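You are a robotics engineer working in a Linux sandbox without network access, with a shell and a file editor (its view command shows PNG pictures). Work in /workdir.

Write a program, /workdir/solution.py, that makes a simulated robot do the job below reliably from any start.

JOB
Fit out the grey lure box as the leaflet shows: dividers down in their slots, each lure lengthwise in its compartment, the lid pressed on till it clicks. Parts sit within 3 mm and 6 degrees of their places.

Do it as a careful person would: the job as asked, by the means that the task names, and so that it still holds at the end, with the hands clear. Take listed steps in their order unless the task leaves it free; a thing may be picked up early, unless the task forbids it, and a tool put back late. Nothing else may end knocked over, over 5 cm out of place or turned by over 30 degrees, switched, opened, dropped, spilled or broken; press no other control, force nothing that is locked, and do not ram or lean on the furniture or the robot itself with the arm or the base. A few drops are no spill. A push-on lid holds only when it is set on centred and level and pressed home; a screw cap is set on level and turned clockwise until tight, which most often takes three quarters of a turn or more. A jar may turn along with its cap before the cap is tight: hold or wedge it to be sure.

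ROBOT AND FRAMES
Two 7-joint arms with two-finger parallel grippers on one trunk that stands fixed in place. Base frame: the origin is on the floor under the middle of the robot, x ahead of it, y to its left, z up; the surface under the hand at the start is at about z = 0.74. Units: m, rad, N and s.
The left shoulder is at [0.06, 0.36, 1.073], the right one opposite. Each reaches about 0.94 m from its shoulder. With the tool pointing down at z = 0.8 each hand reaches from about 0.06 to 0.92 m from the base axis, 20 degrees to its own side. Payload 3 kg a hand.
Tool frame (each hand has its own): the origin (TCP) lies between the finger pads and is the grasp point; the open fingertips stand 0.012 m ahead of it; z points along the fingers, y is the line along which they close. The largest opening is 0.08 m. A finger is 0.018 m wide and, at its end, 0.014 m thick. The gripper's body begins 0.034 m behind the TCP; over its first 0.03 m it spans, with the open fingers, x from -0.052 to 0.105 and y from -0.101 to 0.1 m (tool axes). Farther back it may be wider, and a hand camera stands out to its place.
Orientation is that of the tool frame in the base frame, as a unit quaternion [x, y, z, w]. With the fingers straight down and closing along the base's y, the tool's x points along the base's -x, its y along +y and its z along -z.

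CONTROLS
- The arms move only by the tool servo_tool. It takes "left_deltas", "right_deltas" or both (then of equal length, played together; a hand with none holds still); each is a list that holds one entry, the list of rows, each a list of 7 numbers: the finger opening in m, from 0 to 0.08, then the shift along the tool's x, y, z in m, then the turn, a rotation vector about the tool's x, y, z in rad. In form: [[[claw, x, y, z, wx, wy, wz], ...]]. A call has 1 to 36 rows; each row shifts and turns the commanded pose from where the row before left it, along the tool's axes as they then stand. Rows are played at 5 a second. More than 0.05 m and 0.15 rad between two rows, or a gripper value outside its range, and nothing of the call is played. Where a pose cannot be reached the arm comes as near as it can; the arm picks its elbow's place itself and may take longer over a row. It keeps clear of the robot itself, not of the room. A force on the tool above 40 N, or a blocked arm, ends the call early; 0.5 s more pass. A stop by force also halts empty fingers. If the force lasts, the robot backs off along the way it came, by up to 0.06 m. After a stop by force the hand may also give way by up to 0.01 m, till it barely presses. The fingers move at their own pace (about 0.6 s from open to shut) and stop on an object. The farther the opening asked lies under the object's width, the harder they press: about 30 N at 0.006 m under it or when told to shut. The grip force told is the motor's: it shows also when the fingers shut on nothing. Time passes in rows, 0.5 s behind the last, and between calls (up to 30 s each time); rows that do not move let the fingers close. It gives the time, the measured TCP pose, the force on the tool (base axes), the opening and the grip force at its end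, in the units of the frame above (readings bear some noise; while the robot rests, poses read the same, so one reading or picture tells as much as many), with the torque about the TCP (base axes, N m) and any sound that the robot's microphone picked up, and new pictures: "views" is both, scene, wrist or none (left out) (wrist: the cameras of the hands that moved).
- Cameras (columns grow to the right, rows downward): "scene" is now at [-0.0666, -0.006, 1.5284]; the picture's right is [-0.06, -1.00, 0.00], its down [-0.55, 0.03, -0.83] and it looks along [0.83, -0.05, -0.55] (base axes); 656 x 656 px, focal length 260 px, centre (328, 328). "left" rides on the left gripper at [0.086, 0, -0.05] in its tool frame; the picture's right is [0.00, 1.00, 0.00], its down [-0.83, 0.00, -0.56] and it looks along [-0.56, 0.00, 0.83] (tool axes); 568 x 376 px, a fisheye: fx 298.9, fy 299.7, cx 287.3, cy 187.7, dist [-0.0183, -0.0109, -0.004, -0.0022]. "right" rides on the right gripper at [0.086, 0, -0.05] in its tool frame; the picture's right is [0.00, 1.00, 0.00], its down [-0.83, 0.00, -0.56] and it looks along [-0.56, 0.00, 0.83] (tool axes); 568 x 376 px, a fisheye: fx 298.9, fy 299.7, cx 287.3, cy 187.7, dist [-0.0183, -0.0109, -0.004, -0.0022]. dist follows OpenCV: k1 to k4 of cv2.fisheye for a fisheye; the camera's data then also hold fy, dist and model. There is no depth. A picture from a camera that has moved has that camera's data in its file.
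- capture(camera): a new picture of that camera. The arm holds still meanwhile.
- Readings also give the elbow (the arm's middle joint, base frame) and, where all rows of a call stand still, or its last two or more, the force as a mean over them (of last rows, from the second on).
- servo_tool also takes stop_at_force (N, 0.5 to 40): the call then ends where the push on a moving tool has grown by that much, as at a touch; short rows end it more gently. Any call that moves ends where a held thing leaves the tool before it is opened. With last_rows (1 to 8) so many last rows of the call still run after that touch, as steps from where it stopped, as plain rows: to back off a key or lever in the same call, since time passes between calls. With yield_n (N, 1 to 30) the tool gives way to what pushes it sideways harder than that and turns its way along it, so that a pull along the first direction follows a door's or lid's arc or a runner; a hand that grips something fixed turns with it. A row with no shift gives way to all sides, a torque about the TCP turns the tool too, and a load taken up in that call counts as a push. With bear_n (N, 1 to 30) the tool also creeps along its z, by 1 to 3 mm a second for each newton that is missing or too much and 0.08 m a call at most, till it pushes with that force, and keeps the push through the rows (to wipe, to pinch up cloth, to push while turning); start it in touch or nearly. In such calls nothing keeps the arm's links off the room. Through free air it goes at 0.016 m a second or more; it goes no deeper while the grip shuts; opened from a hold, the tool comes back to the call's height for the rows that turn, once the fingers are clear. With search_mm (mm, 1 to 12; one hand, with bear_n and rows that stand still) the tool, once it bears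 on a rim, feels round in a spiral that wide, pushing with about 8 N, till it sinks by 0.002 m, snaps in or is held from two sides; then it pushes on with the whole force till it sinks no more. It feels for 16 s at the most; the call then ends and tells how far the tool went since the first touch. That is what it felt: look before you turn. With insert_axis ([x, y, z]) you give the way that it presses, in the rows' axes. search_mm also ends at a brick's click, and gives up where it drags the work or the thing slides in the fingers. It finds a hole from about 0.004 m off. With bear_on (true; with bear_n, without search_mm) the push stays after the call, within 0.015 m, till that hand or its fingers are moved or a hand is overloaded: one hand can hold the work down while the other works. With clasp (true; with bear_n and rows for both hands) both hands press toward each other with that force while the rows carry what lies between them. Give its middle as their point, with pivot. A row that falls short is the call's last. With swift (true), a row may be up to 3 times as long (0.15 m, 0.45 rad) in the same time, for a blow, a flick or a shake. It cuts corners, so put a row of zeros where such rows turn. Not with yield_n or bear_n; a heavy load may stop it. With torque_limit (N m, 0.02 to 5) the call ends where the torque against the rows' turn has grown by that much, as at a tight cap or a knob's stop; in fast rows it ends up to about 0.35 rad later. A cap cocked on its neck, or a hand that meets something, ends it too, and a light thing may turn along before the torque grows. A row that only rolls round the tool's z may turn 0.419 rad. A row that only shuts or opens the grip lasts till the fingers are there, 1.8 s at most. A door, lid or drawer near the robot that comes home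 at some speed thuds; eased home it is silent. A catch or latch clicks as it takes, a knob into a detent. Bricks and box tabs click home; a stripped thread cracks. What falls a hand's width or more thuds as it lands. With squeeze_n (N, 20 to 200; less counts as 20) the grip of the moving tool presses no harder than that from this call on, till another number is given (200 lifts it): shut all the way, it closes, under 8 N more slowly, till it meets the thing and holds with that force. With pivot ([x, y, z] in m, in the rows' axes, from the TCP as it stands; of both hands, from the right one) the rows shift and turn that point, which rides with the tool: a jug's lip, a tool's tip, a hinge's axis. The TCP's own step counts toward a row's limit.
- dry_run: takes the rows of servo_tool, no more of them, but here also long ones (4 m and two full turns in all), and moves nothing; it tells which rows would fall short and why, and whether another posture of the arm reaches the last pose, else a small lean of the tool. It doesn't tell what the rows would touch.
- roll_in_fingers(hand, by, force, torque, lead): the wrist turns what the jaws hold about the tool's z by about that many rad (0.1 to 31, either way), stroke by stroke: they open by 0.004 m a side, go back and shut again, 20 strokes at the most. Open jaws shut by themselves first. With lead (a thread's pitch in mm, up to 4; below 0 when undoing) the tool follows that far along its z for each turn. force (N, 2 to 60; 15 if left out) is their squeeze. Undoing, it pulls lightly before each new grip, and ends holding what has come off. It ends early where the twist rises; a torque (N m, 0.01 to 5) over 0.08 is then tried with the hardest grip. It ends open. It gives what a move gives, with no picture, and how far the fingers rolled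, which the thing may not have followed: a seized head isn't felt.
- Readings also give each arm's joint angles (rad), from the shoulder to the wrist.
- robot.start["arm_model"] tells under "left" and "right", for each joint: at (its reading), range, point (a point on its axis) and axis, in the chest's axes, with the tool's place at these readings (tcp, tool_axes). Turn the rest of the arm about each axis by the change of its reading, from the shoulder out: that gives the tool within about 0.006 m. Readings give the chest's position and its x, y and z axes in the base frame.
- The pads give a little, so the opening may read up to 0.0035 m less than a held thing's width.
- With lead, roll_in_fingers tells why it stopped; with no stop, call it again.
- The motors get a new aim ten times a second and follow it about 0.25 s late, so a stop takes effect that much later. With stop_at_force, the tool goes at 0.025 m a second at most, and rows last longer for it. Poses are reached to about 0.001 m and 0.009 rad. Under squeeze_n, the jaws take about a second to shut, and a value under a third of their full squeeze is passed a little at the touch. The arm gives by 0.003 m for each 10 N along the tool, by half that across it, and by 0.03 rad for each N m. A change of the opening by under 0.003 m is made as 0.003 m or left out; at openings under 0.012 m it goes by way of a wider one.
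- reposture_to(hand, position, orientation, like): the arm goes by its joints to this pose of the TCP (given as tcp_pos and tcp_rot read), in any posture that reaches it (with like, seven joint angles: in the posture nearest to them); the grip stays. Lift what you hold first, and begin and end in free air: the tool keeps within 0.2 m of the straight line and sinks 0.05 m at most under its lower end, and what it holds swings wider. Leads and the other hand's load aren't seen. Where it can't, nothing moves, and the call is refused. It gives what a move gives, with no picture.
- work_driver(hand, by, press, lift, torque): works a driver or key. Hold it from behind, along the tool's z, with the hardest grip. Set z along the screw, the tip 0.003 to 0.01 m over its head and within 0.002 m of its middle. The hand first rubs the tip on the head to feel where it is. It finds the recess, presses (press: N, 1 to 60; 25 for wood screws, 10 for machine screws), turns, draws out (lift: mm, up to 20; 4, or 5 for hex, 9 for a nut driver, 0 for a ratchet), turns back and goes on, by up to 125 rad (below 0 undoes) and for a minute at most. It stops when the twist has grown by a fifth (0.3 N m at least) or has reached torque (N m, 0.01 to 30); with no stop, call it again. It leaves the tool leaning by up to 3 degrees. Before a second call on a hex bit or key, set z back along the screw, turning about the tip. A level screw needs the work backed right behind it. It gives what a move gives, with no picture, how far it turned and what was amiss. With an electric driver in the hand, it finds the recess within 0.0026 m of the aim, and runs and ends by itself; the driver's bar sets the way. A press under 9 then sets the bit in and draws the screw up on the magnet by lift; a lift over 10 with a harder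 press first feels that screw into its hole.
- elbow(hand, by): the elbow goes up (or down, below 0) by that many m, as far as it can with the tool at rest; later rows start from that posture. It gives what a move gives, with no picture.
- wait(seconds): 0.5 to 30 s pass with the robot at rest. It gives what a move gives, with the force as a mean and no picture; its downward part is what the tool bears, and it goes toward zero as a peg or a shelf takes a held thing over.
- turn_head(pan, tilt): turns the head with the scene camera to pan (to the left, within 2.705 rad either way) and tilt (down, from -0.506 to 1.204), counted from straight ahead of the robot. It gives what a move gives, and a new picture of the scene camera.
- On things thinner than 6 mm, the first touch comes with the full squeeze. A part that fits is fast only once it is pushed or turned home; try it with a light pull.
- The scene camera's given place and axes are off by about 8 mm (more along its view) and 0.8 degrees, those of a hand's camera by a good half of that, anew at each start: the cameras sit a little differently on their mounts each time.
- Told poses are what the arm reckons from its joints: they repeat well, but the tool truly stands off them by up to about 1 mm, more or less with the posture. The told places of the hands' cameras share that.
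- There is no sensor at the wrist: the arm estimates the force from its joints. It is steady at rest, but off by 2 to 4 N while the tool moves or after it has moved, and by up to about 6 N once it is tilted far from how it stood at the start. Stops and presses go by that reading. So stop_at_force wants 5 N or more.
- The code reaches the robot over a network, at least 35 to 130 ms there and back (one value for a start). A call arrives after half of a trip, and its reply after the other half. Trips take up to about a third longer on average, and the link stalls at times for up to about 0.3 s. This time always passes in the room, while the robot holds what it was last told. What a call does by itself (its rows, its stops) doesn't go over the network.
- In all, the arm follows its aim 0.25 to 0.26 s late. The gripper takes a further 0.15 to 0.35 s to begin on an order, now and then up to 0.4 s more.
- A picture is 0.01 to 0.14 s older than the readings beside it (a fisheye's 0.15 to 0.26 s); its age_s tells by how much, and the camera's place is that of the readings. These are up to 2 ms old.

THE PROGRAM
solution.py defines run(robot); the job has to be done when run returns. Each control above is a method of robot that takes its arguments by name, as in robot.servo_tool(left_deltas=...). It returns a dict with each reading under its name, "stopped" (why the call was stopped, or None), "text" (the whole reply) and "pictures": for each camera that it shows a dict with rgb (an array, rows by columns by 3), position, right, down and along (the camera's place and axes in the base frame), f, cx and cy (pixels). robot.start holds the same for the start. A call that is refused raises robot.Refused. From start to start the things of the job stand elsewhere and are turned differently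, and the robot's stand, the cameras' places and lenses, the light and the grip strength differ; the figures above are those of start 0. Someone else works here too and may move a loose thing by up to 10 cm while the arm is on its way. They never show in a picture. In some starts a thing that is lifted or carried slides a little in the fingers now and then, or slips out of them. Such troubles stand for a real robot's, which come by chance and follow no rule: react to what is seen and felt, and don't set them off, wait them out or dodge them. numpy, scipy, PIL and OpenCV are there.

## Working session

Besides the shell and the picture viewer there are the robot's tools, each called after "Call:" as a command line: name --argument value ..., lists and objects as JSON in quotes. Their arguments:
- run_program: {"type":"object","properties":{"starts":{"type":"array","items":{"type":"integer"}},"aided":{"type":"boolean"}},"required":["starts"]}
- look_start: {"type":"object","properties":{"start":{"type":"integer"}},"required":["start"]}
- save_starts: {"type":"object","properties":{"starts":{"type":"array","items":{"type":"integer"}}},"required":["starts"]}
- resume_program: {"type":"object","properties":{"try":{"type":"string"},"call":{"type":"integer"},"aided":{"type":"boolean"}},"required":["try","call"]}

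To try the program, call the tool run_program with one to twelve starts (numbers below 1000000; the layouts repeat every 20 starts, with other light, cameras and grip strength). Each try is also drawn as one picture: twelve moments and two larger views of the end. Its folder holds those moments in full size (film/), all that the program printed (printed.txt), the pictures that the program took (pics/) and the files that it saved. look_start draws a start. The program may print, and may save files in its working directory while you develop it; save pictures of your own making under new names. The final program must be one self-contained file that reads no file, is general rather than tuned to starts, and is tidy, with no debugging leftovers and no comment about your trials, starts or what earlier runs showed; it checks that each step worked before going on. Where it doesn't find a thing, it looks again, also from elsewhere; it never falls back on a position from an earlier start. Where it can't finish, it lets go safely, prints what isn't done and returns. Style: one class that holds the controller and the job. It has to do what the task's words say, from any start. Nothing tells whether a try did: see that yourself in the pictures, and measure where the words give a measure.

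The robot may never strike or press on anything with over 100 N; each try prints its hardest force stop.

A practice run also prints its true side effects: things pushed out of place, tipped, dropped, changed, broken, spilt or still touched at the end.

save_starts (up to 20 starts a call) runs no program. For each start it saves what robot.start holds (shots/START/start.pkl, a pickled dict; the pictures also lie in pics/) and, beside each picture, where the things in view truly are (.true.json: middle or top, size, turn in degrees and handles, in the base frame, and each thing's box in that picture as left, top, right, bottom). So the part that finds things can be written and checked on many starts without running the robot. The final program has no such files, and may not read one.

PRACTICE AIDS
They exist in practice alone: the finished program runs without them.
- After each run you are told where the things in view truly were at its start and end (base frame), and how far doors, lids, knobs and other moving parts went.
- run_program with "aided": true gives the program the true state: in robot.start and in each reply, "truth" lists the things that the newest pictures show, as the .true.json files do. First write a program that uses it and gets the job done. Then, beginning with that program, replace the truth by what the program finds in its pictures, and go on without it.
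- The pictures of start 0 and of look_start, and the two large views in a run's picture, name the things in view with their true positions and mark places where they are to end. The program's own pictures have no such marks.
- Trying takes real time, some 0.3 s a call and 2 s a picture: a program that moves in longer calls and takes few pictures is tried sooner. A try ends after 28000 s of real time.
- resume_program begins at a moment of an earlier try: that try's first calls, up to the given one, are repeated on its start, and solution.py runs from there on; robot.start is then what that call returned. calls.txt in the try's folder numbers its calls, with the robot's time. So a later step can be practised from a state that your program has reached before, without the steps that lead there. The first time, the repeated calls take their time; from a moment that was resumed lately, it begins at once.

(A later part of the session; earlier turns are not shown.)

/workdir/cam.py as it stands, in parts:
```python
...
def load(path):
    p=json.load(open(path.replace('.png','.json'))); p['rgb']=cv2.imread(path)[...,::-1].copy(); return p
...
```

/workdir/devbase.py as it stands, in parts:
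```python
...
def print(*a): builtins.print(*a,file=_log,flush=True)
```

```bash
cd /workdir && cat src/g_job.py; cat dev.sh; cat devfoot.py 2>/dev/null; cat sum.py; cat x5.py; ls
```

```text
    # ------------------------------------------------------------------ the steps of the job
    # Each step tells whether it has seen its work done; if not, it is called again.

    def survey(self):
        """Moves both hands out of the way and finds the box, the board and the parts."""
        for hand in ("right", "left"):
            self.hand = hand
            self.park()
        view = self.find_box()
        self.box_home = self.box
        self.board = self.spot_board(view)
        self.rack = sorted(self.loose_parts(view, "divider"),
                           key=lambda pose: np.linalg.norm((pose - self.box)[:2]))
        self.racked = list(self.rack)
        self.note_parts(view, self.board, 0.5)
        return True

    def divider_is_down(self, slot):
        self.use(self.slot_pose(slot))
        view = self.look_into_box(self.slot_pose(slot) + [0, 0.045 * self.SIDE[self.hand], 0, 0])
        goal = self.slot_pose(slot)
        pose, share = self.fit_part(view, self.parts["divider"], goal, (0, 0, 10 * MM, 0))
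        if share > 0.3 and -7 * MM < pose[2] - goal[2] < 3 * MM:
            self.filled.add(slot)
            self.divider_out = False
        return slot in self.filled

    def set_divider(self, slot):
        """Takes a divider, steers its foot over a slot and feels it down."""
        if self.divider_out and self.divider_is_down(slot):
            return True
        stray = self.find_stray() if self.divider_out else None
        depth = self.take_from_rack(slot) if stray is None else self.take_stray(*stray)
        if depth is None:
            return False
        height = self.RIM + depth + 10 * MM
        self.carry("divider", self.at_height(max(height, self.pose()[2])))
        self.carry("divider", np.r_[self.slot_pose(slot)[:2], height, self.box[3], 0, 0])
        for nudge in self.grid([0, 1, -1], [0, 0.8, -0.8], [0]) * MM:
            self.steer_divider(slot, nudge, depth, height - 4 * MM)
            seat = self.box[2] - self.BOX_DEPTH + depth
            self.lower(seat - 5 * MM, 6)
            if seat + 2.5 * MM < self.pose()[2] < seat + self.BOX_DEPTH - 6 * MM:
                self.lower(seat - 5 * MM, 15, 2 * MM)
            if self.pose()[2] < seat + 2.5 * MM:
                self.release()
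                self.seen["divider"] = self.slot_pose(slot)
                self.rise()
                return self.divider_is_down(slot)
            self.carry("divider", self.at_height(height))
        raise RuntimeError("the divider does not enter its slot")

    def take_from_rack(self, slot):
        """Grips the divider nearest to the box; gives how far its foot lies ahead of the TCP."""
        if self.racked:
            self.seen["divider"] = self.racked[0]
        self.divider_out = True
        divider = self.find("divider")
        self.racked = [pose for pose in self.racked
                       if not self.covers(pose, self.RACK_PLACE, divider[:3])]
        self.use(divider, self.slot_pose(slot))
        divider = self.pick_up("divider", divider)
        return self.pose()[2] - divider[2] + self.DIVIDER[2] / 2

    def steer_divider(self, slot, nudge, depth, height):
        """Brings the held divider's foot over a slot by what the hand's camera shows of both."""
        for _ in range(3):
            view = self.look()
            self.see_box(view)
            foot = self.divider_foot(view, depth)
            if abs(foot[0]) > 2.5 * MM:
                raise RuntimeError("the divider slid in the fingers")
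            way = (self.slot_pose(slot)[:3] + nudge - self.from_tool(view.pose, foot))[:2]
            self.carry("divider", np.r_[view.pose[:2] + way, height, self.box[3], 0, 0])
            if np.linalg.norm(way) < 1 * MM:
                return

    def look_for_packed(self, name):
        """Looks into a lure's compartment; gives the picture and the lure's pose or None."""
        self.use(self.goal_of(name))
        view = self.look_into_box(self.goal_of(name))
        return view, self.packed_lure(view, name)

    def is_packed(self, name):
        """Looks for a lure in its compartment; unless it shows, sweeps it in and feels for it."""
        if self.look_for_packed(name)[1] is not None:
            return True
        self.sweep(name)
        return self.look_for_packed(name)[1] is not None or self.roll_over(name)

    def pack_lure(self, name):
        """Takes a lure to its compartment and lets it fall from the rim: no grip fits inside."""
        part = self.parts[name]
        if self.over_box(name) and self.is_packed(name):
            return True
        lure = self.find(name)
        self.use(lure, self.goal_of(name))
        if not self.has_room(name, lure) and self.make_room(name, lure):
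            return False
        lure = self.pick_up(name, lure)
        view = self.look()
        way = 1 if np.cos(lure[3] - view.pose[3]) < 0 else -1
        gripped = np.r_[self.to_tool(view.pose, lure[:3]), np.pi * (way > 0)]
        before = self.seat_in_hand(view, part, gripped)
        self.carry(name, self.at_height(max(self.CLEAR, view.pose[2] + 0.03)))
        for pose in self.way_to_compartment(name, self.box[3] + way * np.pi / 2):
            self.carry(name, np.r_[self.from_tool(pose, [-gripped[0], 0, 0]), pose[3:]])
        view = self.look()
        if not self.shows_dividers(view):
            self.see_box(view)
        now = self.seat_in_hand(view, part, before, np.arange(-36, 37, 12) * MM)
        held = (gripped + now - before)[:3] * [1, 0, 1]
        drop = np.r_[self.place(self.goal_of(name), [-part.lead, 0, 0])[:2],
                     self.box[2] + self.FINGERTIP + 2.5 * MM,
                     self.box[3] + way * np.pi / 2, way * 6 * DEG, 0]
        drop[:2] -= (self.axes(drop) @ held)[:2]
        self.move(drop, 5 * MM, stop_at_force=6)
        self.release()
        self.seen[name] = self.goal_of(name)
        self.rise(self.CLEAR + 0.02)
        return self.is_packed(name)

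    def centre_lure(self, name):
        """Slides a packed lure to its place if it lies off it, and rolls it onto its side."""
        view, lure = self.look_for_packed(name)
        goal = self.goal_of(name)
        belly_up = lure is None or self.is_belly_up(view, name, lure)
        higher = None
        if lure is not None:
            turn = self.wrap(goal[3] - lure[3], np.pi)
            if np.linalg.norm((goal - lure)[:2]) > 1.3 * MM or abs(turn) > 3 * DEG:
                higher = self.drag(name, lure, np.r_[goal[:3], lure[3] + turn])
            elif not belly_up:
                return True
        if belly_up or higher is not None and higher > 3.5 * MM:
            self.roll_over(name, belly_up)
        return False

    def close_lid(self):
        """Sets the lid on centred and level, and presses it till it clicks."""
        part = self.parts["lid"]
        handle = self.find("lid")
        self.use(handle, self.box)
        handle = self.pick_up("lid", handle)
        view = self.look()
        held = self.seat_in_hand(view, part, np.r_[self.to_tool(view.pose, handle[:3]), 0])
        turn = np.pi / 2 * np.sign(view.pose[3] - self.box[3])
        over = np.r_[self.box[:2], self.CLEAR + 0.035, self.box[3] + turn, 0, 0]
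        self.carry("lid", self.at_height(over[2]))
        self.carry("lid", np.r_[self.from_tool(over, [0.045, 0, 0]), over[3:]])
        view = self.look()
        self.see_box(view)
        if np.linalg.norm((self.seat_in_hand(view, part, held) - held)[:3]) > 1.5 * MM:
            raise RuntimeError("the lid slid in the fingers")
        shut = self.box[2] + part.middle - self.LID_SKIRT + held[2]
        over = np.r_[self.box[:2], shut + 20 * MM, self.box[3] + turn, 0, 0]
        over[:2] -= (self.axes(over) @ held[:3])[:2]
        for _ in range(2):
            self.carry("lid", over)
        self.lower(shut - 8 * MM, 6, 3 * MM)
        if self.pose()[2] > shut + 5 * MM:
            raise RuntimeError("the lid does not go over the box's rim")
        for force in (25, 35):
            if not self.clicked():
                self.lower(shut - 20 * MM, force, 2 * MM)
        if not self.clicked():
            raise RuntimeError("the lid does not click")
        self.release()
        return True

    # ------------------------------------------------------------------ the job

    def persist(self, step, *arguments):
        """Repeats a step till it is done. After a trouble it lets go and finds the box anew."""
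        for _ in range(self.TRIES):
            try:
                if self.troubled:
                    self.withdraw()
                    view = self.find_box()
                    if self.board is not None:
                        self.note_parts(view, self.board, 0.5)
                    self.troubled = False
                if step(*arguments):
                    return True
            except (RuntimeError, self.robot.Refused) as trouble:
                print("Trouble:", trouble)
                self.troubled = True
        return False

    def work_through(self, stage):
        """Does a stage's steps, then once more those that failed; gives the names of those left."""
        for _ in range(2):
            stage = {title: step for title, step in stage.items() if not self.persist(*step)}
        return list(stage)

    def run(self):
        centring = {f"centring the {name} lure": (self.centre_lure, name) for name in self.LURES}
        stages = [
            {"finding the box": (self.survey,)},
            {f"divider {number}": (self.set_divider, slot)
             for number, slot in enumerate(self.SLOTS, 1)},
            {f"the {name} lure": (self.pack_lure, name) for name in self.LURES},
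            centring,
            {"the lid": (self.close_lid,)},
        ]
        undone = []
        for stage in stages:
            undone += self.work_through(stage) if set(undone) <= set(centring) else stage
        try:
            self.withdraw()
        except (RuntimeError, self.robot.Refused) as trouble:
            undone.append(f"taking the hand clear ({trouble})")
        print("Not done: " + ", ".join(undone) if undone else "The box is fitted out.")


def run(robot):
    LureBoxJob(robot).run()
#!/bin/bash
cd /workdir; cat src/[a-z]_*.py devfoot.py $1 > solution.py; python3 -c "import ast;ast.parse(open('solution.py').read())"


# ---- development logging only
import pickle, functools, traceback
_log=open('log.txt','w')
np.set_printoptions(precision=1,suppress=True,linewidth=200)
def _p(*a): print(*a,file=_log,flush=True)
def _f(j,v):
    if isinstance(v,np.ndarray) and v.shape in((4,),(6,)) and j.box is not None and v[2]>0.5:
        return str(np.r_[(v[:2]-j.box[:2])*1000,v[2]*1000,np.degrees(v[3:])])
    if isinstance(v,np.ndarray) and v.size<7: return str(v*1000)
    if isinstance(v,(tuple,list)): return '('+', '.join(_f(j,x) for x in v)+')'
    if isinstance(v,SimpleNamespace): return getattr(v,'paint',None) or 'v%d'%v.n
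    if isinstance(v,float): return '%.4g'%v
    return str(v)[:90]
_S=SimpleNamespace(n=0,d=0,truth=None,q=0)
def _true(j,view,key,near):
    L=[t for t in (view.truth or []) if key in t['name']]
    if not L: return ''
    t=min(L,key=lambda t:np.linalg.norm(np.array(t['centre'])-near[:3]))
    bx=[t for t in view.truth if 'grey' in t['name']]
    return 'TRUE est-true %s rel.box %s yaw %s tilt %s z %s'%((near[:3]-t['centre'])*1000,bx and (np.array(t['centre'])-bx[0]['centre'])[:2]*1000,t['yaw'],t['tilt'],t['foot_top_z'])
def _wrap(name,extra=None,pre=False):
    f=getattr(LureBoxJob,name)
    def g(j,*a,**k):
        if pre: _p(' '*_S.d+'>',name,_f(j,a),'t',j.reading['time_s'],j.hand,'q',np.array(j.reading[j.hand+'_joint angles'])[:3],'max q1 %.2f'%_S.q)
        _S.d+=1
        try: r=f(j,*a,**k)
        except Exception as e:
            _S.d-=1; _p(' '*_S.d+'!',name,str(e)[:150]); raise
        _S.d-=1
        if not pre or r is not None: _p(' '*_S.d+('<' if pre else '-'),name,'' if pre else _f(j,a),'=',_f(j,r),extra(j,a,r) if extra else '')
        return r
    setattr(LureBoxJob,name,g)
def _look(j,f=LureBoxJob.look):
    cap=j.robot.capture; got={}
    class R:
        def capture(s,**k): got['r']=cap(**k); return got['r']
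    robot=j.robot; j.robot=R()
    try: v=f(j)
    finally: j.robot=robot
    _S.n+=1; v.n=_S.n; v.truth=got['r'].get('truth')
    pickle.dump(dict(pictures=got['r']['pictures'],truth=v.truth,pose=(v.pose[:3],j.axes(v.pose)),gap=v.gap,state={k:getattr(j,k) for k in('mount','balance','box','board','seen','rack','racked','filled')}),open('v%d.pkl'%v.n,'wb'))
    return v
LureBoxJob.look=_look
KEY=dict(divider='orange',lid='clear')
for n in ('survey','set_divider','pack_lure','centre_lure','close_lid','hand_over','take_stray','withdraw','sweep','roll_over','drag','divider_is_down','find_box','push','make_room','shift_stray'):
    if hasattr(LureBoxJob,n): _wrap(n,pre=True)
_wrap('is_belly_up'); _wrap('find'); _wrap('pick_up',lambda j,a,r:'gap %.4f'%j.gap()); _wrap('spot_board')
_wrap('see_box',lambda j,a,r:'%s yaw %.2f '%(j.box[:3]*1000,np.degrees(j.box[3]))+_true(j,a[0],'grey',j.box-[0,0,0.017,0])[:36])
_wrap('packed_lure',lambda j,a,r:'' if r is None else 'err %s '%((r-j.goal_of(a[1]))*[1000,1000,1000,57.3])+_true(j,a[0],a[1],r))
_wrap('seat_in_hand',lambda j,a,r:_true(j,a[0],'clear' if a[1] is j.parts['lid'] else a[1].paint,j.from_tool(a[0].pose,r[0][:3] if isinstance(r,tuple) else r[:3])))
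_wrap('divider_foot',lambda j,a,r:_true(j,a[0],'orange',j.from_tool(a[0].pose,r-[0,0,0.0145])))
_wrap('lower',lambda j,a,r:'at %s F %s %s'%(_f(j,j.pose()),j.reading[j.hand+'_force'],[l for l in j.reading['text'].split('\n') if 'heard' in l] or ''))
def _play(j,*a,f=LureBoxJob.play,**k):
    r=f(j,*a,**k); h=[l for l in j.reading['text'].split('\n') if 'heard' in l]
    _S.q=max(_S.q,abs(j.reading[j.hand+'_joint angles'][0]))
    if h or (r and 'force' not in r) or (r and not k): _p(' '*_S.d+'* play',r,h,_f(j,j.pose()),j.gap())
    return r
LureBoxJob.play=_play

_wrap('stray_divider',lambda j,a,r:'' if r is None else _true(j,a[0],'orange',r[0][:3])); _wrap('edge_grip'); _wrap('free_place'); _wrap('touch_down',lambda j,a,r:'at %s'%_f(j,j.pose()))
import sys,glob,re
for f in sorted(glob.glob(f'runs/{sys.argv[1]}_start*/log.txt'),key=lambda f:int(f.split('start')[1].split('/')[0])):
    L=open(f).read().split('\n'); n=lambda k:sum(k in l for l in L)
    print(f.split('/')[1],'drags',n('> drag'),'sweeps',n('> sweep'),'rolls',n('> roll_over'),'room',n('> make_room'),'|',open(f.replace('log','printed')).read().strip().replace('\n',' | ').replace('Trouble: ','')[:600])

def run(robot):
    j=LureBoxJob(robot); j.persist(j.survey)
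    rng=np.random.default_rng(int(j.mount['left'][0]*1e7)%100000)
    j.TRIES=9
    for k,slot in enumerate(j.SLOTS[:N_DROPS]):
        try:
            depth=j.take_from_rack(slot); h=j.RIM+depth+0.01
            j.go(j.at_height(h)); a=j.pose(); b=np.r_[j.slot_pose(slot)[:2],h,0,0,0]
            u=rng.uniform(-0.15,0.6); p=a+(b-a)*np.clip(u,0,1); p[:2]+=rng.normal(size=2)*0.003
            if FIXED: p[:2]=j.box[:2]+FIXED
            j.move(p+np.r_[0,0,0,0,rng.normal(size=2)*TILT]); j.set_fingers(0.02); j.seen['divider']=np.r_[p[:3],0]
            print('drop',k,round(u,2),(p[:2]-j.box[:2])*1000)
        except RuntimeError as e: print('setup',e)
        j.troubled=True
        ok=j.persist(j.set_divider,slot); print('  ->',ok,j.reading['time_s'])
        if not ok: break
    j.withdraw()
N_DROPS=3; FIXED=None; TILT=0.1
cal.pkl
cam.py
dev.sh
devbase.py
devfoot.py
dl.sh
e1.py
e10.py
e11.py
e12.py
e13.py
e14.py
e15.py
e16.py
e2.py
e3.py
e4.py
e5.py
e6.py
e7.py
e8.py
e9.py
ed.py
ks.pkl
mk.sh
off.py
p1.py
p2.py
p3.py
p4.py
p5.py
p6.py
pics
runs
shots
show.py
solution.py
src
src_ctx4
start0
stats.py
sum.py
t1.py
t10.py
t11.py
t12.py
t13.py
t14.py
t15.py
t16.py
t17.py
t18.py
t19.py
t2.py
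t20.py
t21.py
t22.py
t23.py
t24.py
t25.py
t26.py
t27.py
t28.py
t29.py
t3.py
t30.py
t31.py
t32.py
t33.py
t34.py
t34.txt
t35.py
t36.py
t37.py
t38.py
t4.py
t5.py
t6.py
t7.py
t8.py
t9.py
tab.py
v
x1.py
x2.py
x3.py
x4.py
x5.py
```

```bash
cd /workdir && ls runs | tail -8; ls runs/041_start19; grep -n -i "force" runs/041_start19/calls.txt | tail -20; tail -40 runs/041_start19/log.txt | cut -c1-220
```

```text
037_start4
038_start4
039_start4
040_start4
041_start11
041_start16
041_start19
041_start2
calls.txt
film
film.png
log.txt
pics
printed.txt
solution.py
v1.pkl
v10.pkl
v11.pkl
v12.pkl
v13.pkl
v14.pkl
v15.pkl
v16.pkl
v17.pkl
v18.pkl
v19.pkl
v2.pkl
v20.pkl
v21.pkl
v22.pkl
v23.pkl
v24.pkl
v25.pkl
v26.pkl
v27.pkl
v28.pkl
v29.pkl
v3.pkl
v30.pkl
v31.pkl
v32.pkl
v33.pkl
v34.pkl
v35.pkl
v36.pkl
v37.pkl
v38.pkl
v39.pkl
v4.pkl
v40.pkl
v41.pkl
v42.pkl
v43.pkl
v44.pkl
v45.pkl
v46.pkl
v47.pkl
v48.pkl
v49.pkl
v5.pkl
v50.pkl
v51.pkl
v52.pkl
v53.pkl
v54.pkl
v55.pkl
v56.pkl
v57.pkl
v58.pkl
v59.pkl
v6.pkl
v60.pkl
v61.pkl
v62.pkl
v63.pkl
v64.pkl
v65.pkl
v66.pkl
v67.pkl
v68.pkl
v69.pkl
v7.pkl
v70.pkl
v71.pkl
v72.pkl
v73.pkl
v74.pkl
v75.pkl
v76.pkl
v77.pkl
v78.pkl
v79.pkl
v8.pkl
v80.pkl
v81.pkl
v82.pkl
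v83.pkl
v84.pkl
v85.pkl
v9.pkl
< centre_lure  = True 
> centre_lure (red) t 364.1 left q [-0.1  0.4  0.5] max q1 0.78
 - see_box (v78) = None [472.8 100.1 789.3] yaw -0.57 TRUE est-true [0.8 0.1 1.3] rel.box 
 - packed_lure (v78, red) = [-40.3  65.4 768.3 -97.4] err [ 3.5 -5.8 -0.  -6.9] TRUE est-true [0.5 0.5 1.3] rel.box [-40.  65.] yaw -85.0 tilt 90 z [0.758, 0.776]
 - is_belly_up (v78, red, [-40.3  65.4 768.3 -97.4]) = False 
 > drag (red, [-40.3  65.4 768.3 -97.4], [-43.8  71.1 768.3 -90.6]) t 365.4 left q [-0.2  0.3  0.6] max q1 0.78
  - lower (0.7833, 5, 0.003) = True at [-41.6  67.9 788.5  -3.7   0.1  -0.1] F [-0.6, 0.0, 2.7] 
 < drag  = -0.0007595 
< centre_lure  = False 
> centre_lure (red) t 374.5 left q [-0.1  0.1  0.5] max q1 0.78
 - see_box (v79) = None [473.9 101.  789.1] yaw -0.47 TRUE est-true [1.9 1.  1.1] rel.box 
 - packed_lure (v79, red) = [-43.7  70.9 768.1 -90.1] err [ 0.2 -0.2 -0.   0.3] TRUE est-true [1.3 0.8 1.1] rel.box [-43.  71.] yaw -78.0 tilt 90 z [0.758, 0.776]
 - is_belly_up (v79, red, [-43.7  70.9 768.1 -90.1]) = False 
< centre_lure  = True 
> centre_lure (yellow) t 375.6 left q [-0.2  0.3  0.5] max q1 0.78
 - see_box (v80) = None [471.7  99.5 789.8] yaw -0.55 TRUE est-true [-0.3 -0.5  1.8] rel.b
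 - packed_lure (v80, yellow) = [-44.9   7.5 768.8 247.4] err [ -0.4   7.1  -0.  338. ] TRUE est-true [-1.2 -0.1  1.8] rel.box [-44.   7.] yaw -101.0 tilt 90 z [0.758, 0.776]
 - is_belly_up (v80, yellow, [-44.9   7.5 768.8 247.4]) = False 
 > drag (yellow, [-44.9   7.5 768.8 247.4], [-44.5   0.4 768.8 269.4]) t 376.9 left q [-0.   0.4  0.5] max q1 0.78
  - lower (0.7838, 5, 0.003) = True at [-43.3   4.2 788.8 -11.4  -0.2   0.3] F [-2.0, -1.3, 3.2] 
 < drag  = -0.0009719 
< centre_lure  = False 
> centre_lure (yellow) t 386.2 left q [0.1 0.2 0.4] max q1 0.78
 - see_box (v81) = None [472.1 101.3 789.6] yaw -0.66 TRUE est-true [0.1 1.3 1.6] rel.box 
 - packed_lure (v81, yellow) = [-45.4  -0.  768.6 -92.5] err [-0.9 -0.5  0.  -1.8] TRUE est-true [-0.3  1.3  1.6] rel.box [-45.   0.] yaw -78.0 tilt 90 z [0.758, 0.776]
 - is_belly_up (v81, yellow, [-45.4  -0.  768.6 -92.5]) = False 
< centre_lure  = True 
> close_lid () t 387.6 left q [0.  0.4 0.5] max q1 0.78
 - find (lid) = [-56.7 291.4 772.3 -86.8] 
   - lower (0.7703, 6, 0.0015) = True at [-54.8 292.  776.8 -87.2   0.2   0.3] F [-0.7, -0.4, 3.1] 
  - touch_down ([-56.4 292.  778.3 -87.1   0.    0. ], 0.001) = None at [-55.9 292.  777.6 -87.2   0.2   0.3]
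 - pick_up (lid, [-56.7 291.4 772.3 -86.8]) = [-56.4 292.  771.6 -87.1] gap 0.0135
 - seat_in_hand (v84, black, [ 0.1 -0.7  6.7  0. ]) = [-1.  -0.2  6.7  0. ] TRUE est-true [ 0.2 -0.8  5.6] rel.box [-56. 293.] yaw -88.0 tilt 2 z [0.749, 0.784]
 - see_box (v85) = None [473.1 100.2 789.7] yaw -0.55 TRUE est-true [1.1 0.2 1.7] rel.box 
 - seat_in_hand (v85, black, [-1.  -0.2  6.7  0. ]) = [-1.1 -0.1  6.7  0. ] TRUE est-true [ 0.5 -0.4  4.9] rel.box [-1. 45.] yaw -91.0 tilt 2 z [0.821, 0.855]
 - lower (0.7997, 6, 0.003) = True at [  1.2   0.9 810.9 -90.8   0.1  -0.1] F [-0.9, -0.2, 0.6] 
  * play stopped in row 8 (left hand): the force on the tool changed by as much as was asked; the commanded pose now lies on the row's line, as far along as the tool got ['heard: snap'] [  1.1   1.3 806.2 -90.8   0.    0
 - lower (0.7877, 25, 0.002) = True at [  1.1   1.3 806.2 -90.8   0.    0.3] F [-1.4, 0.0, 4.1] ['heard: snap']
< close_lid  = True 
> withdraw () t 411.6 left q [0.1 0.4 0.4] max q1 0.78
```

Call:
run_program --starts '[4,8,9,14,17,18]' --aided true

```text
start 4: the program ran to its end; ended at 434 s after 330 calls; force stops 0; side effects: none; picture: runs/042_start4/film.png
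truly, at the start (base frame, m): orange divider middle [0.508, -0.215, 0.771], turned -90.0 degrees; orange divider middle [0.508, -0.257, 0.771], turned -90.0 degrees; orange divider middle [0.508, -0.299, 0.771], turned -90.0 degrees; orange divider middle [0.508, -0.341, 0.771], turned -90.0 degrees; green minnow lure middle [0.63, -0.245, 0.762], turned -75.0 degrees; blue minnow lure middle [0.705, 0.01, 0.762], turned -75.0 degrees; pink popper lure middle [0.575, -0.245, 0.763], turned -88.0 degrees; purple pencil lure middle [0.705, -0.12, 0.762], turned -74.0 degrees; red crankbait lure middle [0.575, -0.355, 0.763], turned -80.0 degrees; yellow crankbait lure middle [0.725, 0.12, 0.763], turned -80.0 degrees; black crankbait lure middle [0.685, -0.245, 0.763], turned -80.0 degrees; clear lid middle [0.557, 0.187, 0.767], turned 91.0 degrees; grey lure box middle [0.575, -0.05, 0.771], turned -90.0 degrees; lure packing board middle [0.62, -0.05, 0.753], turned -90.0 degrees; lure box leaflet middle [0.918, -0.063, 0.873], turned -91.0 degrees
truly, at the end (base frame, m): orange divider middle [0.619, -0.048, 0.772], turned -90.0 degrees; orange divider middle [0.575, -0.049, 0.772], turned -90.0 degrees; orange divider middle [0.53, -0.013, 0.772], turned -90.0 degrees; orange divider middle [0.53, -0.083, 0.772], turned -90.0 degrees; green minnow lure middle [0.619, 0.004, 0.766], turned -73.0 degrees; blue minnow lure middle [0.618, -0.101, 0.766], turned -73.0 degrees; pink popper lure middle [0.574, 0.005, 0.767], turned -90.0 degrees; purple pencil lure middle [0.575, -0.101, 0.766], turned -73.0 degrees; red crankbait lure middle [0.531, 0.023, 0.767], turned -79.0 degrees; yellow crankbait lure middle [0.53, -0.049, 0.767], turned -78.0 degrees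; black crankbait lure middle [0.53, -0.12, 0.767], turned -82.0 degrees; clear lid middle [0.575, -0.048, 0.794], turned 90.0 degrees
The box is fitted out.

start 8: the program ran to its end; ended at 1206 s after 846 calls; force stops 1, the hardest at 40 N; side effects: none; picture: runs/042_start8/film.png
truly, at the start (base frame, m): orange divider middle [0.508, -0.065, 0.771], turned -90.0 degrees; orange divider middle [0.508, -0.107, 0.771], turned -90.0 degrees; orange divider middle [0.508, -0.149, 0.771], turned -90.0 degrees; orange divider middle [0.508, -0.191, 0.771], turned -90.0 degrees; green minnow lure middle [0.63, -0.095, 0.762], turned -77.0 degrees; blue minnow lure middle [0.705, 0.16, 0.762], turned -77.0 degrees; pink popper lure middle [0.575, -0.095, 0.763], turned -88.0 degrees; purple pencil lure middle [0.705, 0.03, 0.762], turned -77.0 degrees; red crankbait lure middle [0.575, -0.205, 0.763], turned -82.0 degrees; yellow crankbait lure middle [0.725, 0.27, 0.763], turned -82.0 degrees; black crankbait lure middle [0.685, -0.095, 0.763], turned -82.0 degrees; clear lid middle [0.588, 0.378, 0.767], turned -99.0 degrees; grey lure box middle [0.575, 0.1, 0.771], turned -90.0 degrees; lure packing board middle [0.62, 0.1, 0.753], turned -90.0 degrees; lure box leaflet middle [0.887, 0.193, 0.873], turned -91.0 degrees
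truly, at the end (base frame, m): orange divider middle [0.619, 0.1, 0.772], turned -90.0 degrees; orange divider middle [0.575, 0.101, 0.772], turned -90.0 degrees; orange divider middle [0.531, 0.136, 0.772], turned -90.0 degrees; orange divider middle [0.531, 0.065, 0.772], turned -90.0 degrees; green minnow lure middle [0.62, 0.153, 0.766], turned -81.0 degrees; blue minnow lure middle [0.62, 0.047, 0.766], turned -81.0 degrees; pink popper lure middle [0.575, 0.153, 0.767], turned -88.0 degrees; purple pencil lure middle [0.576, 0.047, 0.766], turned -81.0 degrees; red crankbait lure middle [0.53, 0.171, 0.767], turned -83.0 degrees; yellow crankbait lure middle [0.531, 0.1, 0.767], turned -82.0 degrees; black crankbait lure middle [0.531, 0.03, 0.767], turned -83.0 degrees; clear lid middle [0.584, 0.297, 0.784], turned -95.0 degrees
Trouble: the red left the fingers
Trouble: the lid left the fingers
Trouble: no loose lid is in sight
Trouble: no loose lid is in sight
Trouble: no loose lid is in sight
Trouble: no loose lid is in sight
Trouble: no loose lid is in sight
Trouble: no loose lid is in sight
Trouble: no loose lid is in sight
Trouble: no loose lid is in sight
Trouble: no loose lid is in sight
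Trouble: no loose lid is in sight
Trouble: no loose lid is in sight
Trouble: no loose lid is in sight
Trouble: no loose lid is in sight
Trouble: no loose lid is in sight
Trouble: no loose lid is in sight
Not done: the lid

start 9: the program ran to its end; ended at 687 s after 474 calls; force stops 0; side effects: none; picture: runs/042_start9/film.png
truly, at the start (base frame, m): orange divider middle [0.408, -0.165, 0.771], turned -90.0 degrees; orange divider middle [0.408, -0.207, 0.771], turned -90.0 degrees; orange divider middle [0.408, -0.249, 0.771], turned -90.0 degrees; orange divider middle [0.408, -0.291, 0.771], turned -90.0 degrees; green minnow lure middle [0.53, -0.195, 0.762], turned -75.0 degrees; blue minnow lure middle [0.605, 0.06, 0.762], turned -75.0 degrees; pink popper lure middle [0.475, -0.195, 0.763], turned -88.0 degrees; purple pencil lure middle [0.605, -0.07, 0.762], turned -74.0 degrees; red crankbait lure middle [0.475, -0.305, 0.763], turned -80.0 degrees; yellow crankbait lure middle [0.625, 0.17, 0.763], turned -80.0 degrees; black crankbait lure middle [0.585, -0.195, 0.763], turned -80.0 degrees; clear lid middle [0.455, 0.266, 0.767], turned 58.0 degrees; grey lure box middle [0.475, 0.0, 0.771], turned -90.0 degrees; lure packing board middle [0.52, 0.0, 0.753], turned -90.0 degrees; lure box leaflet middle [0.809, 0.055, 0.873], turned -97.0 degrees
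truly, at the end (base frame, m): orange divider middle [0.518, -0.001, 0.772], turned -90.0 degrees; orange divider middle [0.474, -0.001, 0.772], turned -90.0 degrees; orange divider middle [0.43, 0.034, 0.772], turned -90.0 degrees; orange divider middle [0.43, -0.036, 0.772], turned -90.0 degrees; green minnow lure middle [0.518, 0.053, 0.766], turned -73.0 degrees; blue minnow lure middle [0.519, -0.055, 0.766], turned -74.0 degrees; pink popper lure middle [0.473, 0.052, 0.767], turned -89.0 degrees; purple pencil lure middle [0.475, -0.054, 0.766], turned -73.0 degrees; red crankbait lure middle [0.43, 0.069, 0.767], turned -79.0 degrees; yellow crankbait lure middle [0.43, -0.002, 0.767], turned -80.0 degrees; black crankbait lure middle [0.429, -0.072, 0.767], turned -78.0 degrees; clear lid middle [0.474, -0.001, 0.794], turned 90.0 degrees
Trouble: the divider left the fingers
Trouble: the fingers missed the fallen divider
The box is fitted out.

start 14: the program ran to its end; ended at 431 s after 320 calls; force stops 0; side effects: none; picture: runs/042_start14/film.png
truly, at the start (base frame, m): orange divider middle [0.508, -0.115, 0.771], turned -90.0 degrees; orange divider middle [0.508, -0.157, 0.771], turned -90.0 degrees; orange divider middle [0.508, -0.199, 0.771], turned -90.0 degrees; orange divider middle [0.508, -0.241, 0.771], turned -90.0 degrees; green minnow lure middle [0.63, -0.145, 0.762], turned -73.0 degrees; blue minnow lure middle [0.705, 0.11, 0.762], turned -73.0 degrees; pink popper lure middle [0.575, -0.145, 0.763], turned -88.0 degrees; purple pencil lure middle [0.705, -0.02, 0.762], turned -72.0 degrees; red crankbait lure middle [0.575, -0.255, 0.763], turned -79.0 degrees; yellow crankbait lure middle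 [0.725, 0.22, 0.763], turned -79.0 degrees; black crankbait lure middle [0.685, -0.145, 0.763], turned -79.0 degrees; clear lid middle [0.53, 0.296, 0.767], turned 99.0 degrees; grey lure box middle [0.575, 0.05, 0.771], turned -90.0 degrees; lure packing board middle [0.62, 0.05, 0.753], turned -90.0 degrees
truly, at the end (base frame, m): orange divider middle [0.619, 0.051, 0.772], turned -90.0 degrees; orange divider middle [0.575, 0.051, 0.772], turned -90.0 degrees; orange divider middle [0.531, 0.087, 0.772], turned -90.0 degrees; orange divider middle [0.53, 0.016, 0.772], turned -90.0 degrees; green minnow lure middle [0.62, 0.104, 0.766], turned -74.0 degrees; blue minnow lure middle [0.619, -0.001, 0.766], turned -75.0 degrees; pink popper lure middle [0.575, 0.104, 0.767], turned -89.0 degrees; purple pencil lure middle [0.574, -0.002, 0.766], turned -74.0 degrees; red crankbait lure middle [0.53, 0.121, 0.767], turned -81.0 degrees; yellow crankbait lure middle [0.531, 0.051, 0.767], turned -79.0 degrees; black crankbait lure middle [0.53, -0.021, 0.767], turned -84.0 degrees; clear lid middle [0.575, 0.051, 0.794], turned 90.0 degrees
The box is fitted out.

start 17: the program ran to its end; ended at 923 s after 645 calls; force stops 1, the hardest at 40 N; side effects: none; picture: runs/042_start17/film.png
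truly, at the start (base frame, m): orange divider middle [0.458, -0.065, 0.771], turned -90.0 degrees; orange divider middle [0.458, -0.107, 0.771], turned -90.0 degrees; orange divider middle [0.458, -0.149, 0.771], turned -90.0 degrees; orange divider middle [0.458, -0.191, 0.771], turned -90.0 degrees; green minnow lure middle [0.58, -0.095, 0.762], turned -74.0 degrees; blue minnow lure middle [0.655, 0.16, 0.762], turned -74.0 degrees; pink popper lure middle [0.525, -0.095, 0.763], turned -88.0 degrees; purple pencil lure middle [0.655, 0.03, 0.762], turned -74.0 degrees; red crankbait lure middle [0.525, -0.205, 0.763], turned -80.0 degrees; yellow crankbait lure middle [0.675, 0.27, 0.763], turned -80.0 degrees; black crankbait lure middle [0.635, -0.095, 0.763], turned -80.0 degrees; clear lid middle [0.502, 0.375, 0.767], turned -103.0 degrees; grey lure box middle [0.525, 0.1, 0.771], turned -90.0 degrees; lure packing board middle [0.57, 0.1, 0.753], turned -90.0 degrees
truly, at the end (base frame, m): orange divider middle [0.566, 0.098, 0.772], turned -90.0 degrees; orange divider middle [0.522, 0.098, 0.772], turned -90.0 degrees; orange divider middle [0.479, 0.134, 0.772], turned -90.0 degrees; orange divider middle [0.479, 0.063, 0.772], turned 90.0 degrees; green minnow lure middle [0.568, 0.151, 0.766], turned -78.0 degrees; blue minnow lure middle [0.568, 0.046, 0.766], turned -79.0 degrees; pink popper lure middle [0.522, 0.151, 0.767], turned -87.0 degrees; purple pencil lure middle [0.523, 0.045, 0.766], turned -79.0 degrees; red crankbait lure middle [0.485, 0.168, 0.767], turned -87.0 degrees; yellow crankbait lure middle [0.479, 0.099, 0.767], turned -83.0 degrees; black crankbait lure middle [0.478, 0.027, 0.767], turned -86.0 degrees; clear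 lid middle [0.523, 0.098, 0.794], turned -90.0 degrees
Trouble: the divider left the fingers
Trouble: the divider slid in the fingers
Trouble: the fingers missed the fallen divider
Trouble: stopped in row 3 (right hand): the force on the tool passed its limit at 40 N (the readings are from after the stop); the commanded pose is now the measured one
The box is fitted out.

start 18: the program ran to its end; ended at 428 s after 338 calls; force stops 0; side effects: none; picture: runs/042_start18/film.png
truly, at the start (base frame, m): orange divider middle [0.508, -0.015, 0.771], turned -90.0 degrees; orange divider middle [0.508, -0.057, 0.771], turned -90.0 degrees; orange divider middle [0.508, -0.099, 0.771], turned -90.0 degrees; orange divider middle [0.508, -0.141, 0.771], turned -90.0 degrees; green minnow lure middle [0.63, -0.045, 0.762], turned -75.0 degrees; blue minnow lure middle [0.705, 0.21, 0.762], turned -75.0 degrees; pink popper lure middle [0.575, -0.045, 0.763], turned -88.0 degrees; purple pencil lure middle [0.705, 0.08, 0.762], turned -75.0 degrees; red crankbait lure middle [0.575, -0.155, 0.763], turned -80.0 degrees; yellow crankbait lure middle [0.725, 0.32, 0.763], turned -80.0 degrees; black crankbait lure middle [0.685, -0.045, 0.763], turned -80.0 degrees; clear lid middle [0.564, 0.41, 0.767], turned -80.0 degrees; grey lure box middle [0.575, 0.15, 0.771], turned -90.0 degrees; lure packing board middle [0.62, 0.15, 0.753], turned -90.0 degrees
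truly, at the end (base frame, m): orange divider middle [0.619, 0.151, 0.772], turned -90.0 degrees; orange divider middle [0.575, 0.151, 0.772], turned -90.0 degrees; orange divider middle [0.531, 0.186, 0.772], turned -90.0 degrees; orange divider middle [0.531, 0.116, 0.772], turned -90.0 degrees; green minnow lure middle [0.619, 0.204, 0.766], turned -76.0 degrees; blue minnow lure middle [0.62, 0.098, 0.766], turned -76.0 degrees; pink popper lure middle [0.576, 0.203, 0.767], turned -89.0 degrees; purple pencil lure middle [0.575, 0.098, 0.766], turned -76.0 degrees; red crankbait lure middle [0.531, 0.221, 0.767], turned -81.0 degrees; yellow crankbait lure middle [0.531, 0.15, 0.767], turned -82.0 degrees; black crankbait lure middle [0.53, 0.081, 0.767], turned -83.0 degrees; clear lid middle [0.575, 0.151, 0.794], turned -90.0 degrees
The box is fitted out.
```

```bash
cd /workdir && grep -n "close_lid" runs/042_start8/log.txt | head -3; awk '/> close_lid/{c++} c>=1 && c<=2' runs/042_start8/log.txt | cut -c1-250 | head -50; echo; grep -n "limit" runs/042_start8/log.txt runs/041_start19/log.txt| cut -c1-250
```

```text
240:> close_lid () t 433.0 left q [0.4 0.5 0.1] max q1 0.75
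247:! close_lid the lid left the fingers
251:> close_lid () t 458.5 left q [-0.2 -0.   0.7] max q1 0.75
> close_lid () t 433.0 left q [0.4 0.5 0.1] max q1 0.75
 - find (lid) = [ 12.9 277.8 772.3 261.1] 
   - lower (0.7703, 6, 0.0015) = True at [ 13.  277.9 776.4 -98.8   0.1  -0.3] F [0.0, 1.1, 2.0] 
  - touch_down ([ 13.  278.  778.3 -98.7   0.    0. ], 0.001) = None at [ 12.8 278.  777.4 -98.8   0.1  -0.3]
 - pick_up (lid, [ 12.9 277.8 772.3 261.1]) = [ 13.  278.  771.4 261.3] gap 0.0136
 - seat_in_hand (v91, black, [-0.1  0.3  6.   0. ]) = [-1.7 -0.   6.   0. ] TRUE est-true [-0.5 -0.9  4.4] rel.box [ 13. 278.] yaw -99.0 tilt 0 z [0.754, 0.78]
 * play stopped in row 4 (left hand): the held thing left the tool; the commanded pose is now the measured one [] [  4.2 129.4 850.5 -93.3  -0.2  -0.2] 0.0
! close_lid the lid left the fingers
> withdraw () t 449.3 left q [-0.1  0.3  0.3] max q1 0.75
> find_box () t 455.5 left q [-0.5 -0.5  0.1] max q1 0.75
< find_box  = v92 
> close_lid () t 458.5 left q [-0.2 -0.   0.7] max q1 0.75
 ! find no loose lid is in sight
! close_lid no loose lid is in sight
> withdraw () t 499.3 left q [-0.3  0.4  0.4] max q1 0.75
> find_box () t 504.8 left q [-0.5 -0.5  0.2] max q1 0.75
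< find_box  = v102 
```

View /workdir/runs/042_start8/film.png

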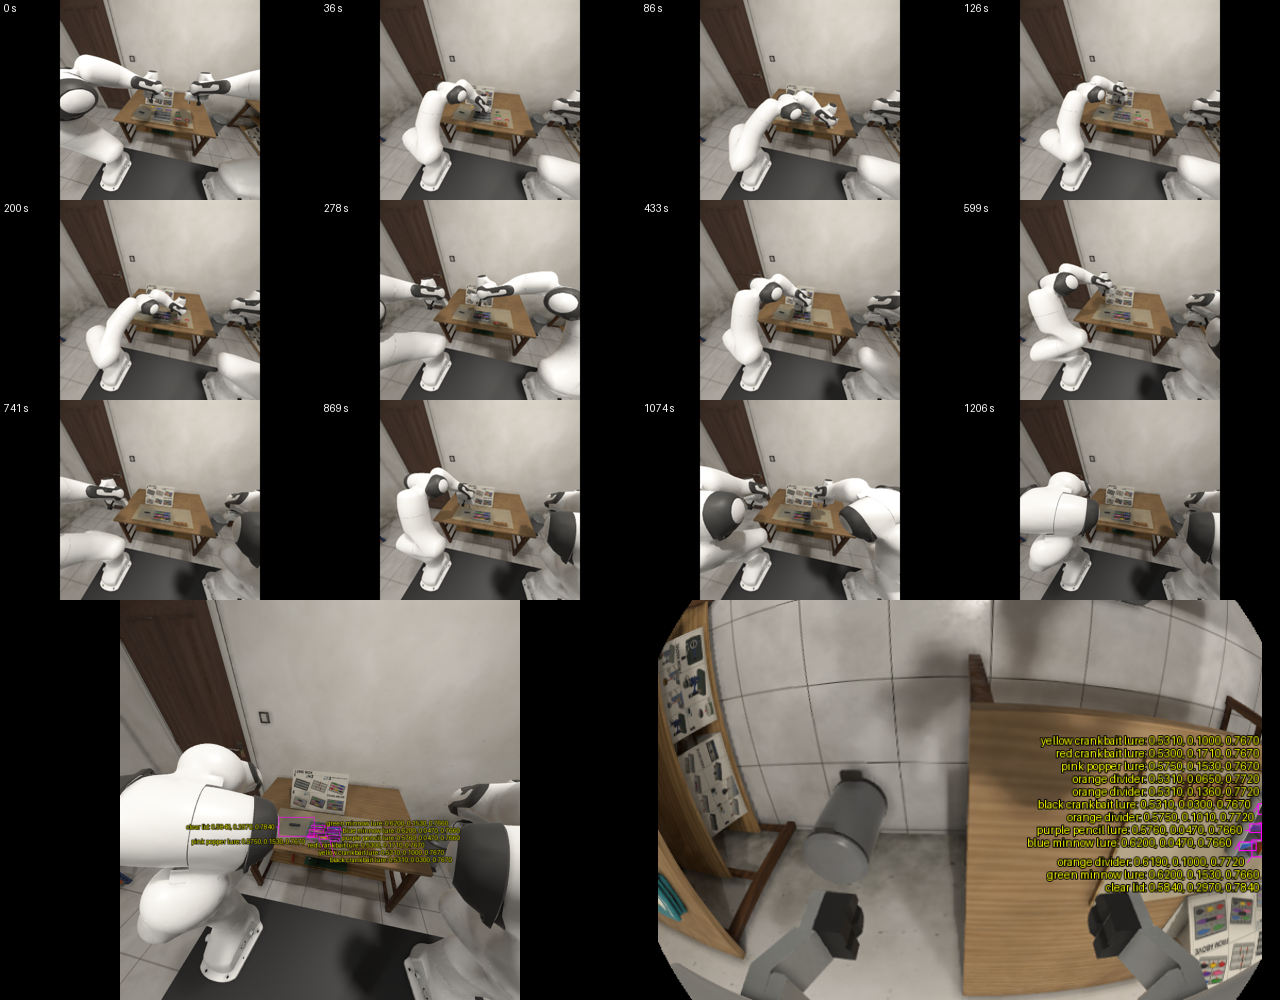

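```bash
cd /workdir && cat off.py; python3 - <<'E'
import pickle
for n in (92,93,94,95,96):
    d=pickle.load(open(f'runs/042_start8/v{n}.pkl','rb'))
    print(n,d['pose'][0],[t for t in d['truth'] if 'lid' in t['name']])
E
grep -n "" runs/042_start8/calls.txt | sed -n '325,350p' | cut -c1-200
```

```text
"""offline harness"""
import sys,pickle,numpy as np,glob,types
from scipy.spatial.transform import Rotation as Rot
from cam import truth,save
exec(''.join(open(f).read() for f in sorted(glob.glob('/workdir/src/[a-z]_*.py'))))
np.set_printoptions(precision=2,suppress=True,linewidth=220)
class Fake:
    def __init__(s,st): s.start=pickle.load(open(f'/workdir/shots/{st%20}/start.pkl','rb'))
    def capture(s,camera): return s.r
def job(st): return LureBoxJob(Fake(st))
def view(j,f,gap=None):
    r=pickle.load(open(f,'rb')); h=list(r['pictures'])[0]; j.robot.r=r; j.hand=h
    j.reading={h+'_tcp_pos':r['pose'][0],h+'_tcp_rot':Rot.from_matrix(r['pose'][1]).as_quat(),h+'_finger_gap':r['gap']}
    v=j.look(); v.truth=r.get('truth'); return v
def tr(v,key,near=None):
    L=[t for t in v.truth if key in t['name']]
    if not L: return None
    return min(L,key=lambda t:0 if near is None else np.linalg.norm(np.array(t['centre'][:2])-near[:2]))
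def calibrated(s,use=(0,1,2),verbose=False):
    j=job(s); c=np.array([t for t in truth(s) if 'grey' in t['name']][0]['centre']); c[2]=0.788
    for h in ('left','right'):
        m0=j.mount[h].copy()
        j.place_camera(view(j,f'runs/006_start{s}/cal_{h}0.pkl')); m1=j.mount[h].copy()
        V=[view(j,f'runs/006_start{s}/cal_{h}{i}.pkl') for i in use]
        box=j.spot_box(V[0]); j.refine_camera(V,box)
        if verbose:
            print(s,h[0],'spot',(box[:3]-c)*1000,'coarse',(m1-m0)[:3]*1000,'fine',(j.mount[h]-m0)[:3]*1000,np.degrees((j.mount[h]-m0)[3:]),j.balance[h])
            E=np.array([j.fit_box(view(j,f'runs/006_start{s}/cal_{h}{i}.pkl'),box)-np.r_[c,0] for i in range(6)])*[1000,1000,1000,57.3]
            print('      fits mean',E.mean(0),'std',E.std(0))
    j.box=np.r_[c,0]
    return j
def cached(s):
    j=job(s); j.mount,j.balance,j.box=pickle.load(open('/workdir/cal.pkl','rb'))[s]; return j
def overlay(j,v,part,pose,half=70,zoom=3,extra=None):
    im=np.clip(v.rgb,0,255).astype(np.uint8); c=j.project(v,pose[None,:3])[0]
    M=np.array([[zoom,0,zoom*(half-c[0])],[0,zoom,zoom*(half-c[1])]]); im=cv2.warpAffine(im,M,(2*half*zoom,)*2,flags=cv2.INTER_CUBIC)
    _,px,_=j.outline(v,part,pose)
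    for p in px@M[:,:2].T+M[:,2]: cv2.circle(im,(int(round(p[0])),int(round(p[1]))),1,(0,255,255),-1)
    return im
def sheet(ims,n,path):
    ims=ims+[np.zeros_like(ims[0])]*(-len(ims)%n); save(path,np.vstack([np.hstack(ims[i:i+n]) for i in range(0,len(ims),n)]))
def rview(run,n):
    r=pickle.load(open(f'/workdir/runs/{run}/v{n}.pkl','rb')); j=job(int(run.split('start')[1]))
    for k,x in r['state'].items(): setattr(j,k,x)
    return j,view(j,f'/workdir/runs/{run}/v{n}.pkl')
def crop(v,c,half,zoom,gain=1):
    M=np.array([[zoom,0,zoom*(half-c[0])],[0,zoom,zoom*(half-c[1])]],float); return np.clip(cv2.warpAffine(v.rgb*gain,M,(2*half*zoom,)*2,flags=cv2.INTER_CUBIC),0,255).astype(np.uint8),M
def dots(im,M,px,col=(0,255,255),r=1):
    for p in px@M[:,:2].T+M[:,2]: cv2.circle(im,(int(round(p[0])),int(round(p[1]))),r,col,-1)
92 [0.5114 0.1001 1.0278] [{'name': 'clear lid', 'centre': [0.584, 0.297, 0.784], 'size': [0.222, 0.141, 0.026], 'yaw': -95.0, 'tilt': 9, 'foot_top_z': [0.754, 0.814]}]
93 [0.6105 0.311  0.8845] [{'name': 'clear lid', 'centre': [0.584, 0.297, 0.784], 'size': [0.222, 0.141, 0.026], 'yaw': -95.0, 'tilt': 9, 'foot_top_z': [0.754, 0.814]}]
94 [0.5894 0.0991 0.9879] [{'name': 'clear lid', 'centre': [0.584, 0.297, 0.784], 'size': [0.222, 0.141, 0.026], 'yaw': -95.0, 'tilt': 9, 'foot_top_z': [0.754, 0.814]}]
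95 [ 0.5899 -0.1133  0.9813] [{'name': 'clear lid', 'centre': [0.584, 0.297, 0.784], 'size': [0.222, 0.141, 0.026], 'yaw': -95.0, 'tilt': 9, 'foot_top_z': [0.754, 0.814]}]
96 [0.5883 0.3203 0.9873] [{'name': 'clear lid', 'centre': [0.584, 0.297, 0.784], 'size': [0.222, 0.141, 0.026], 'yaw': -95.0, 'tilt': 9, 'foot_top_z': [0.754, 0.814]}]
325:325 422.8 s capture
326:326 424.1 s servo_tool
327:327 425.9 s servo_tool
328:328 428.7 s servo_tool
329:329 429.7 s servo_tool
330:330 430.6 s servo_tool
331:331 431.8 s servo_tool
332:332 433.0 s servo_tool
333:333 433.0 s capture
334:334 435.5 s servo_tool
335:335 435.5 s capture
336:336 439.4 s servo_tool
337:337 439.5 s capture
338:338 442.1 s servo_tool
339:339 444.1 s servo_tool
340:340 445.1 s servo_tool
341:341 446.7 s servo_tool
342:342 446.7 s capture
343:343 447.9 s servo_tool
344:344 449.3 s servo_tool
345:345 450.2 s servo_tool
346:346 451.2 s servo_tool
347:347 452.4 s servo_tool
348:348 455.5 s servo_tool
349:349 458.5 s servo_tool
350:350 458.5 s capture
```

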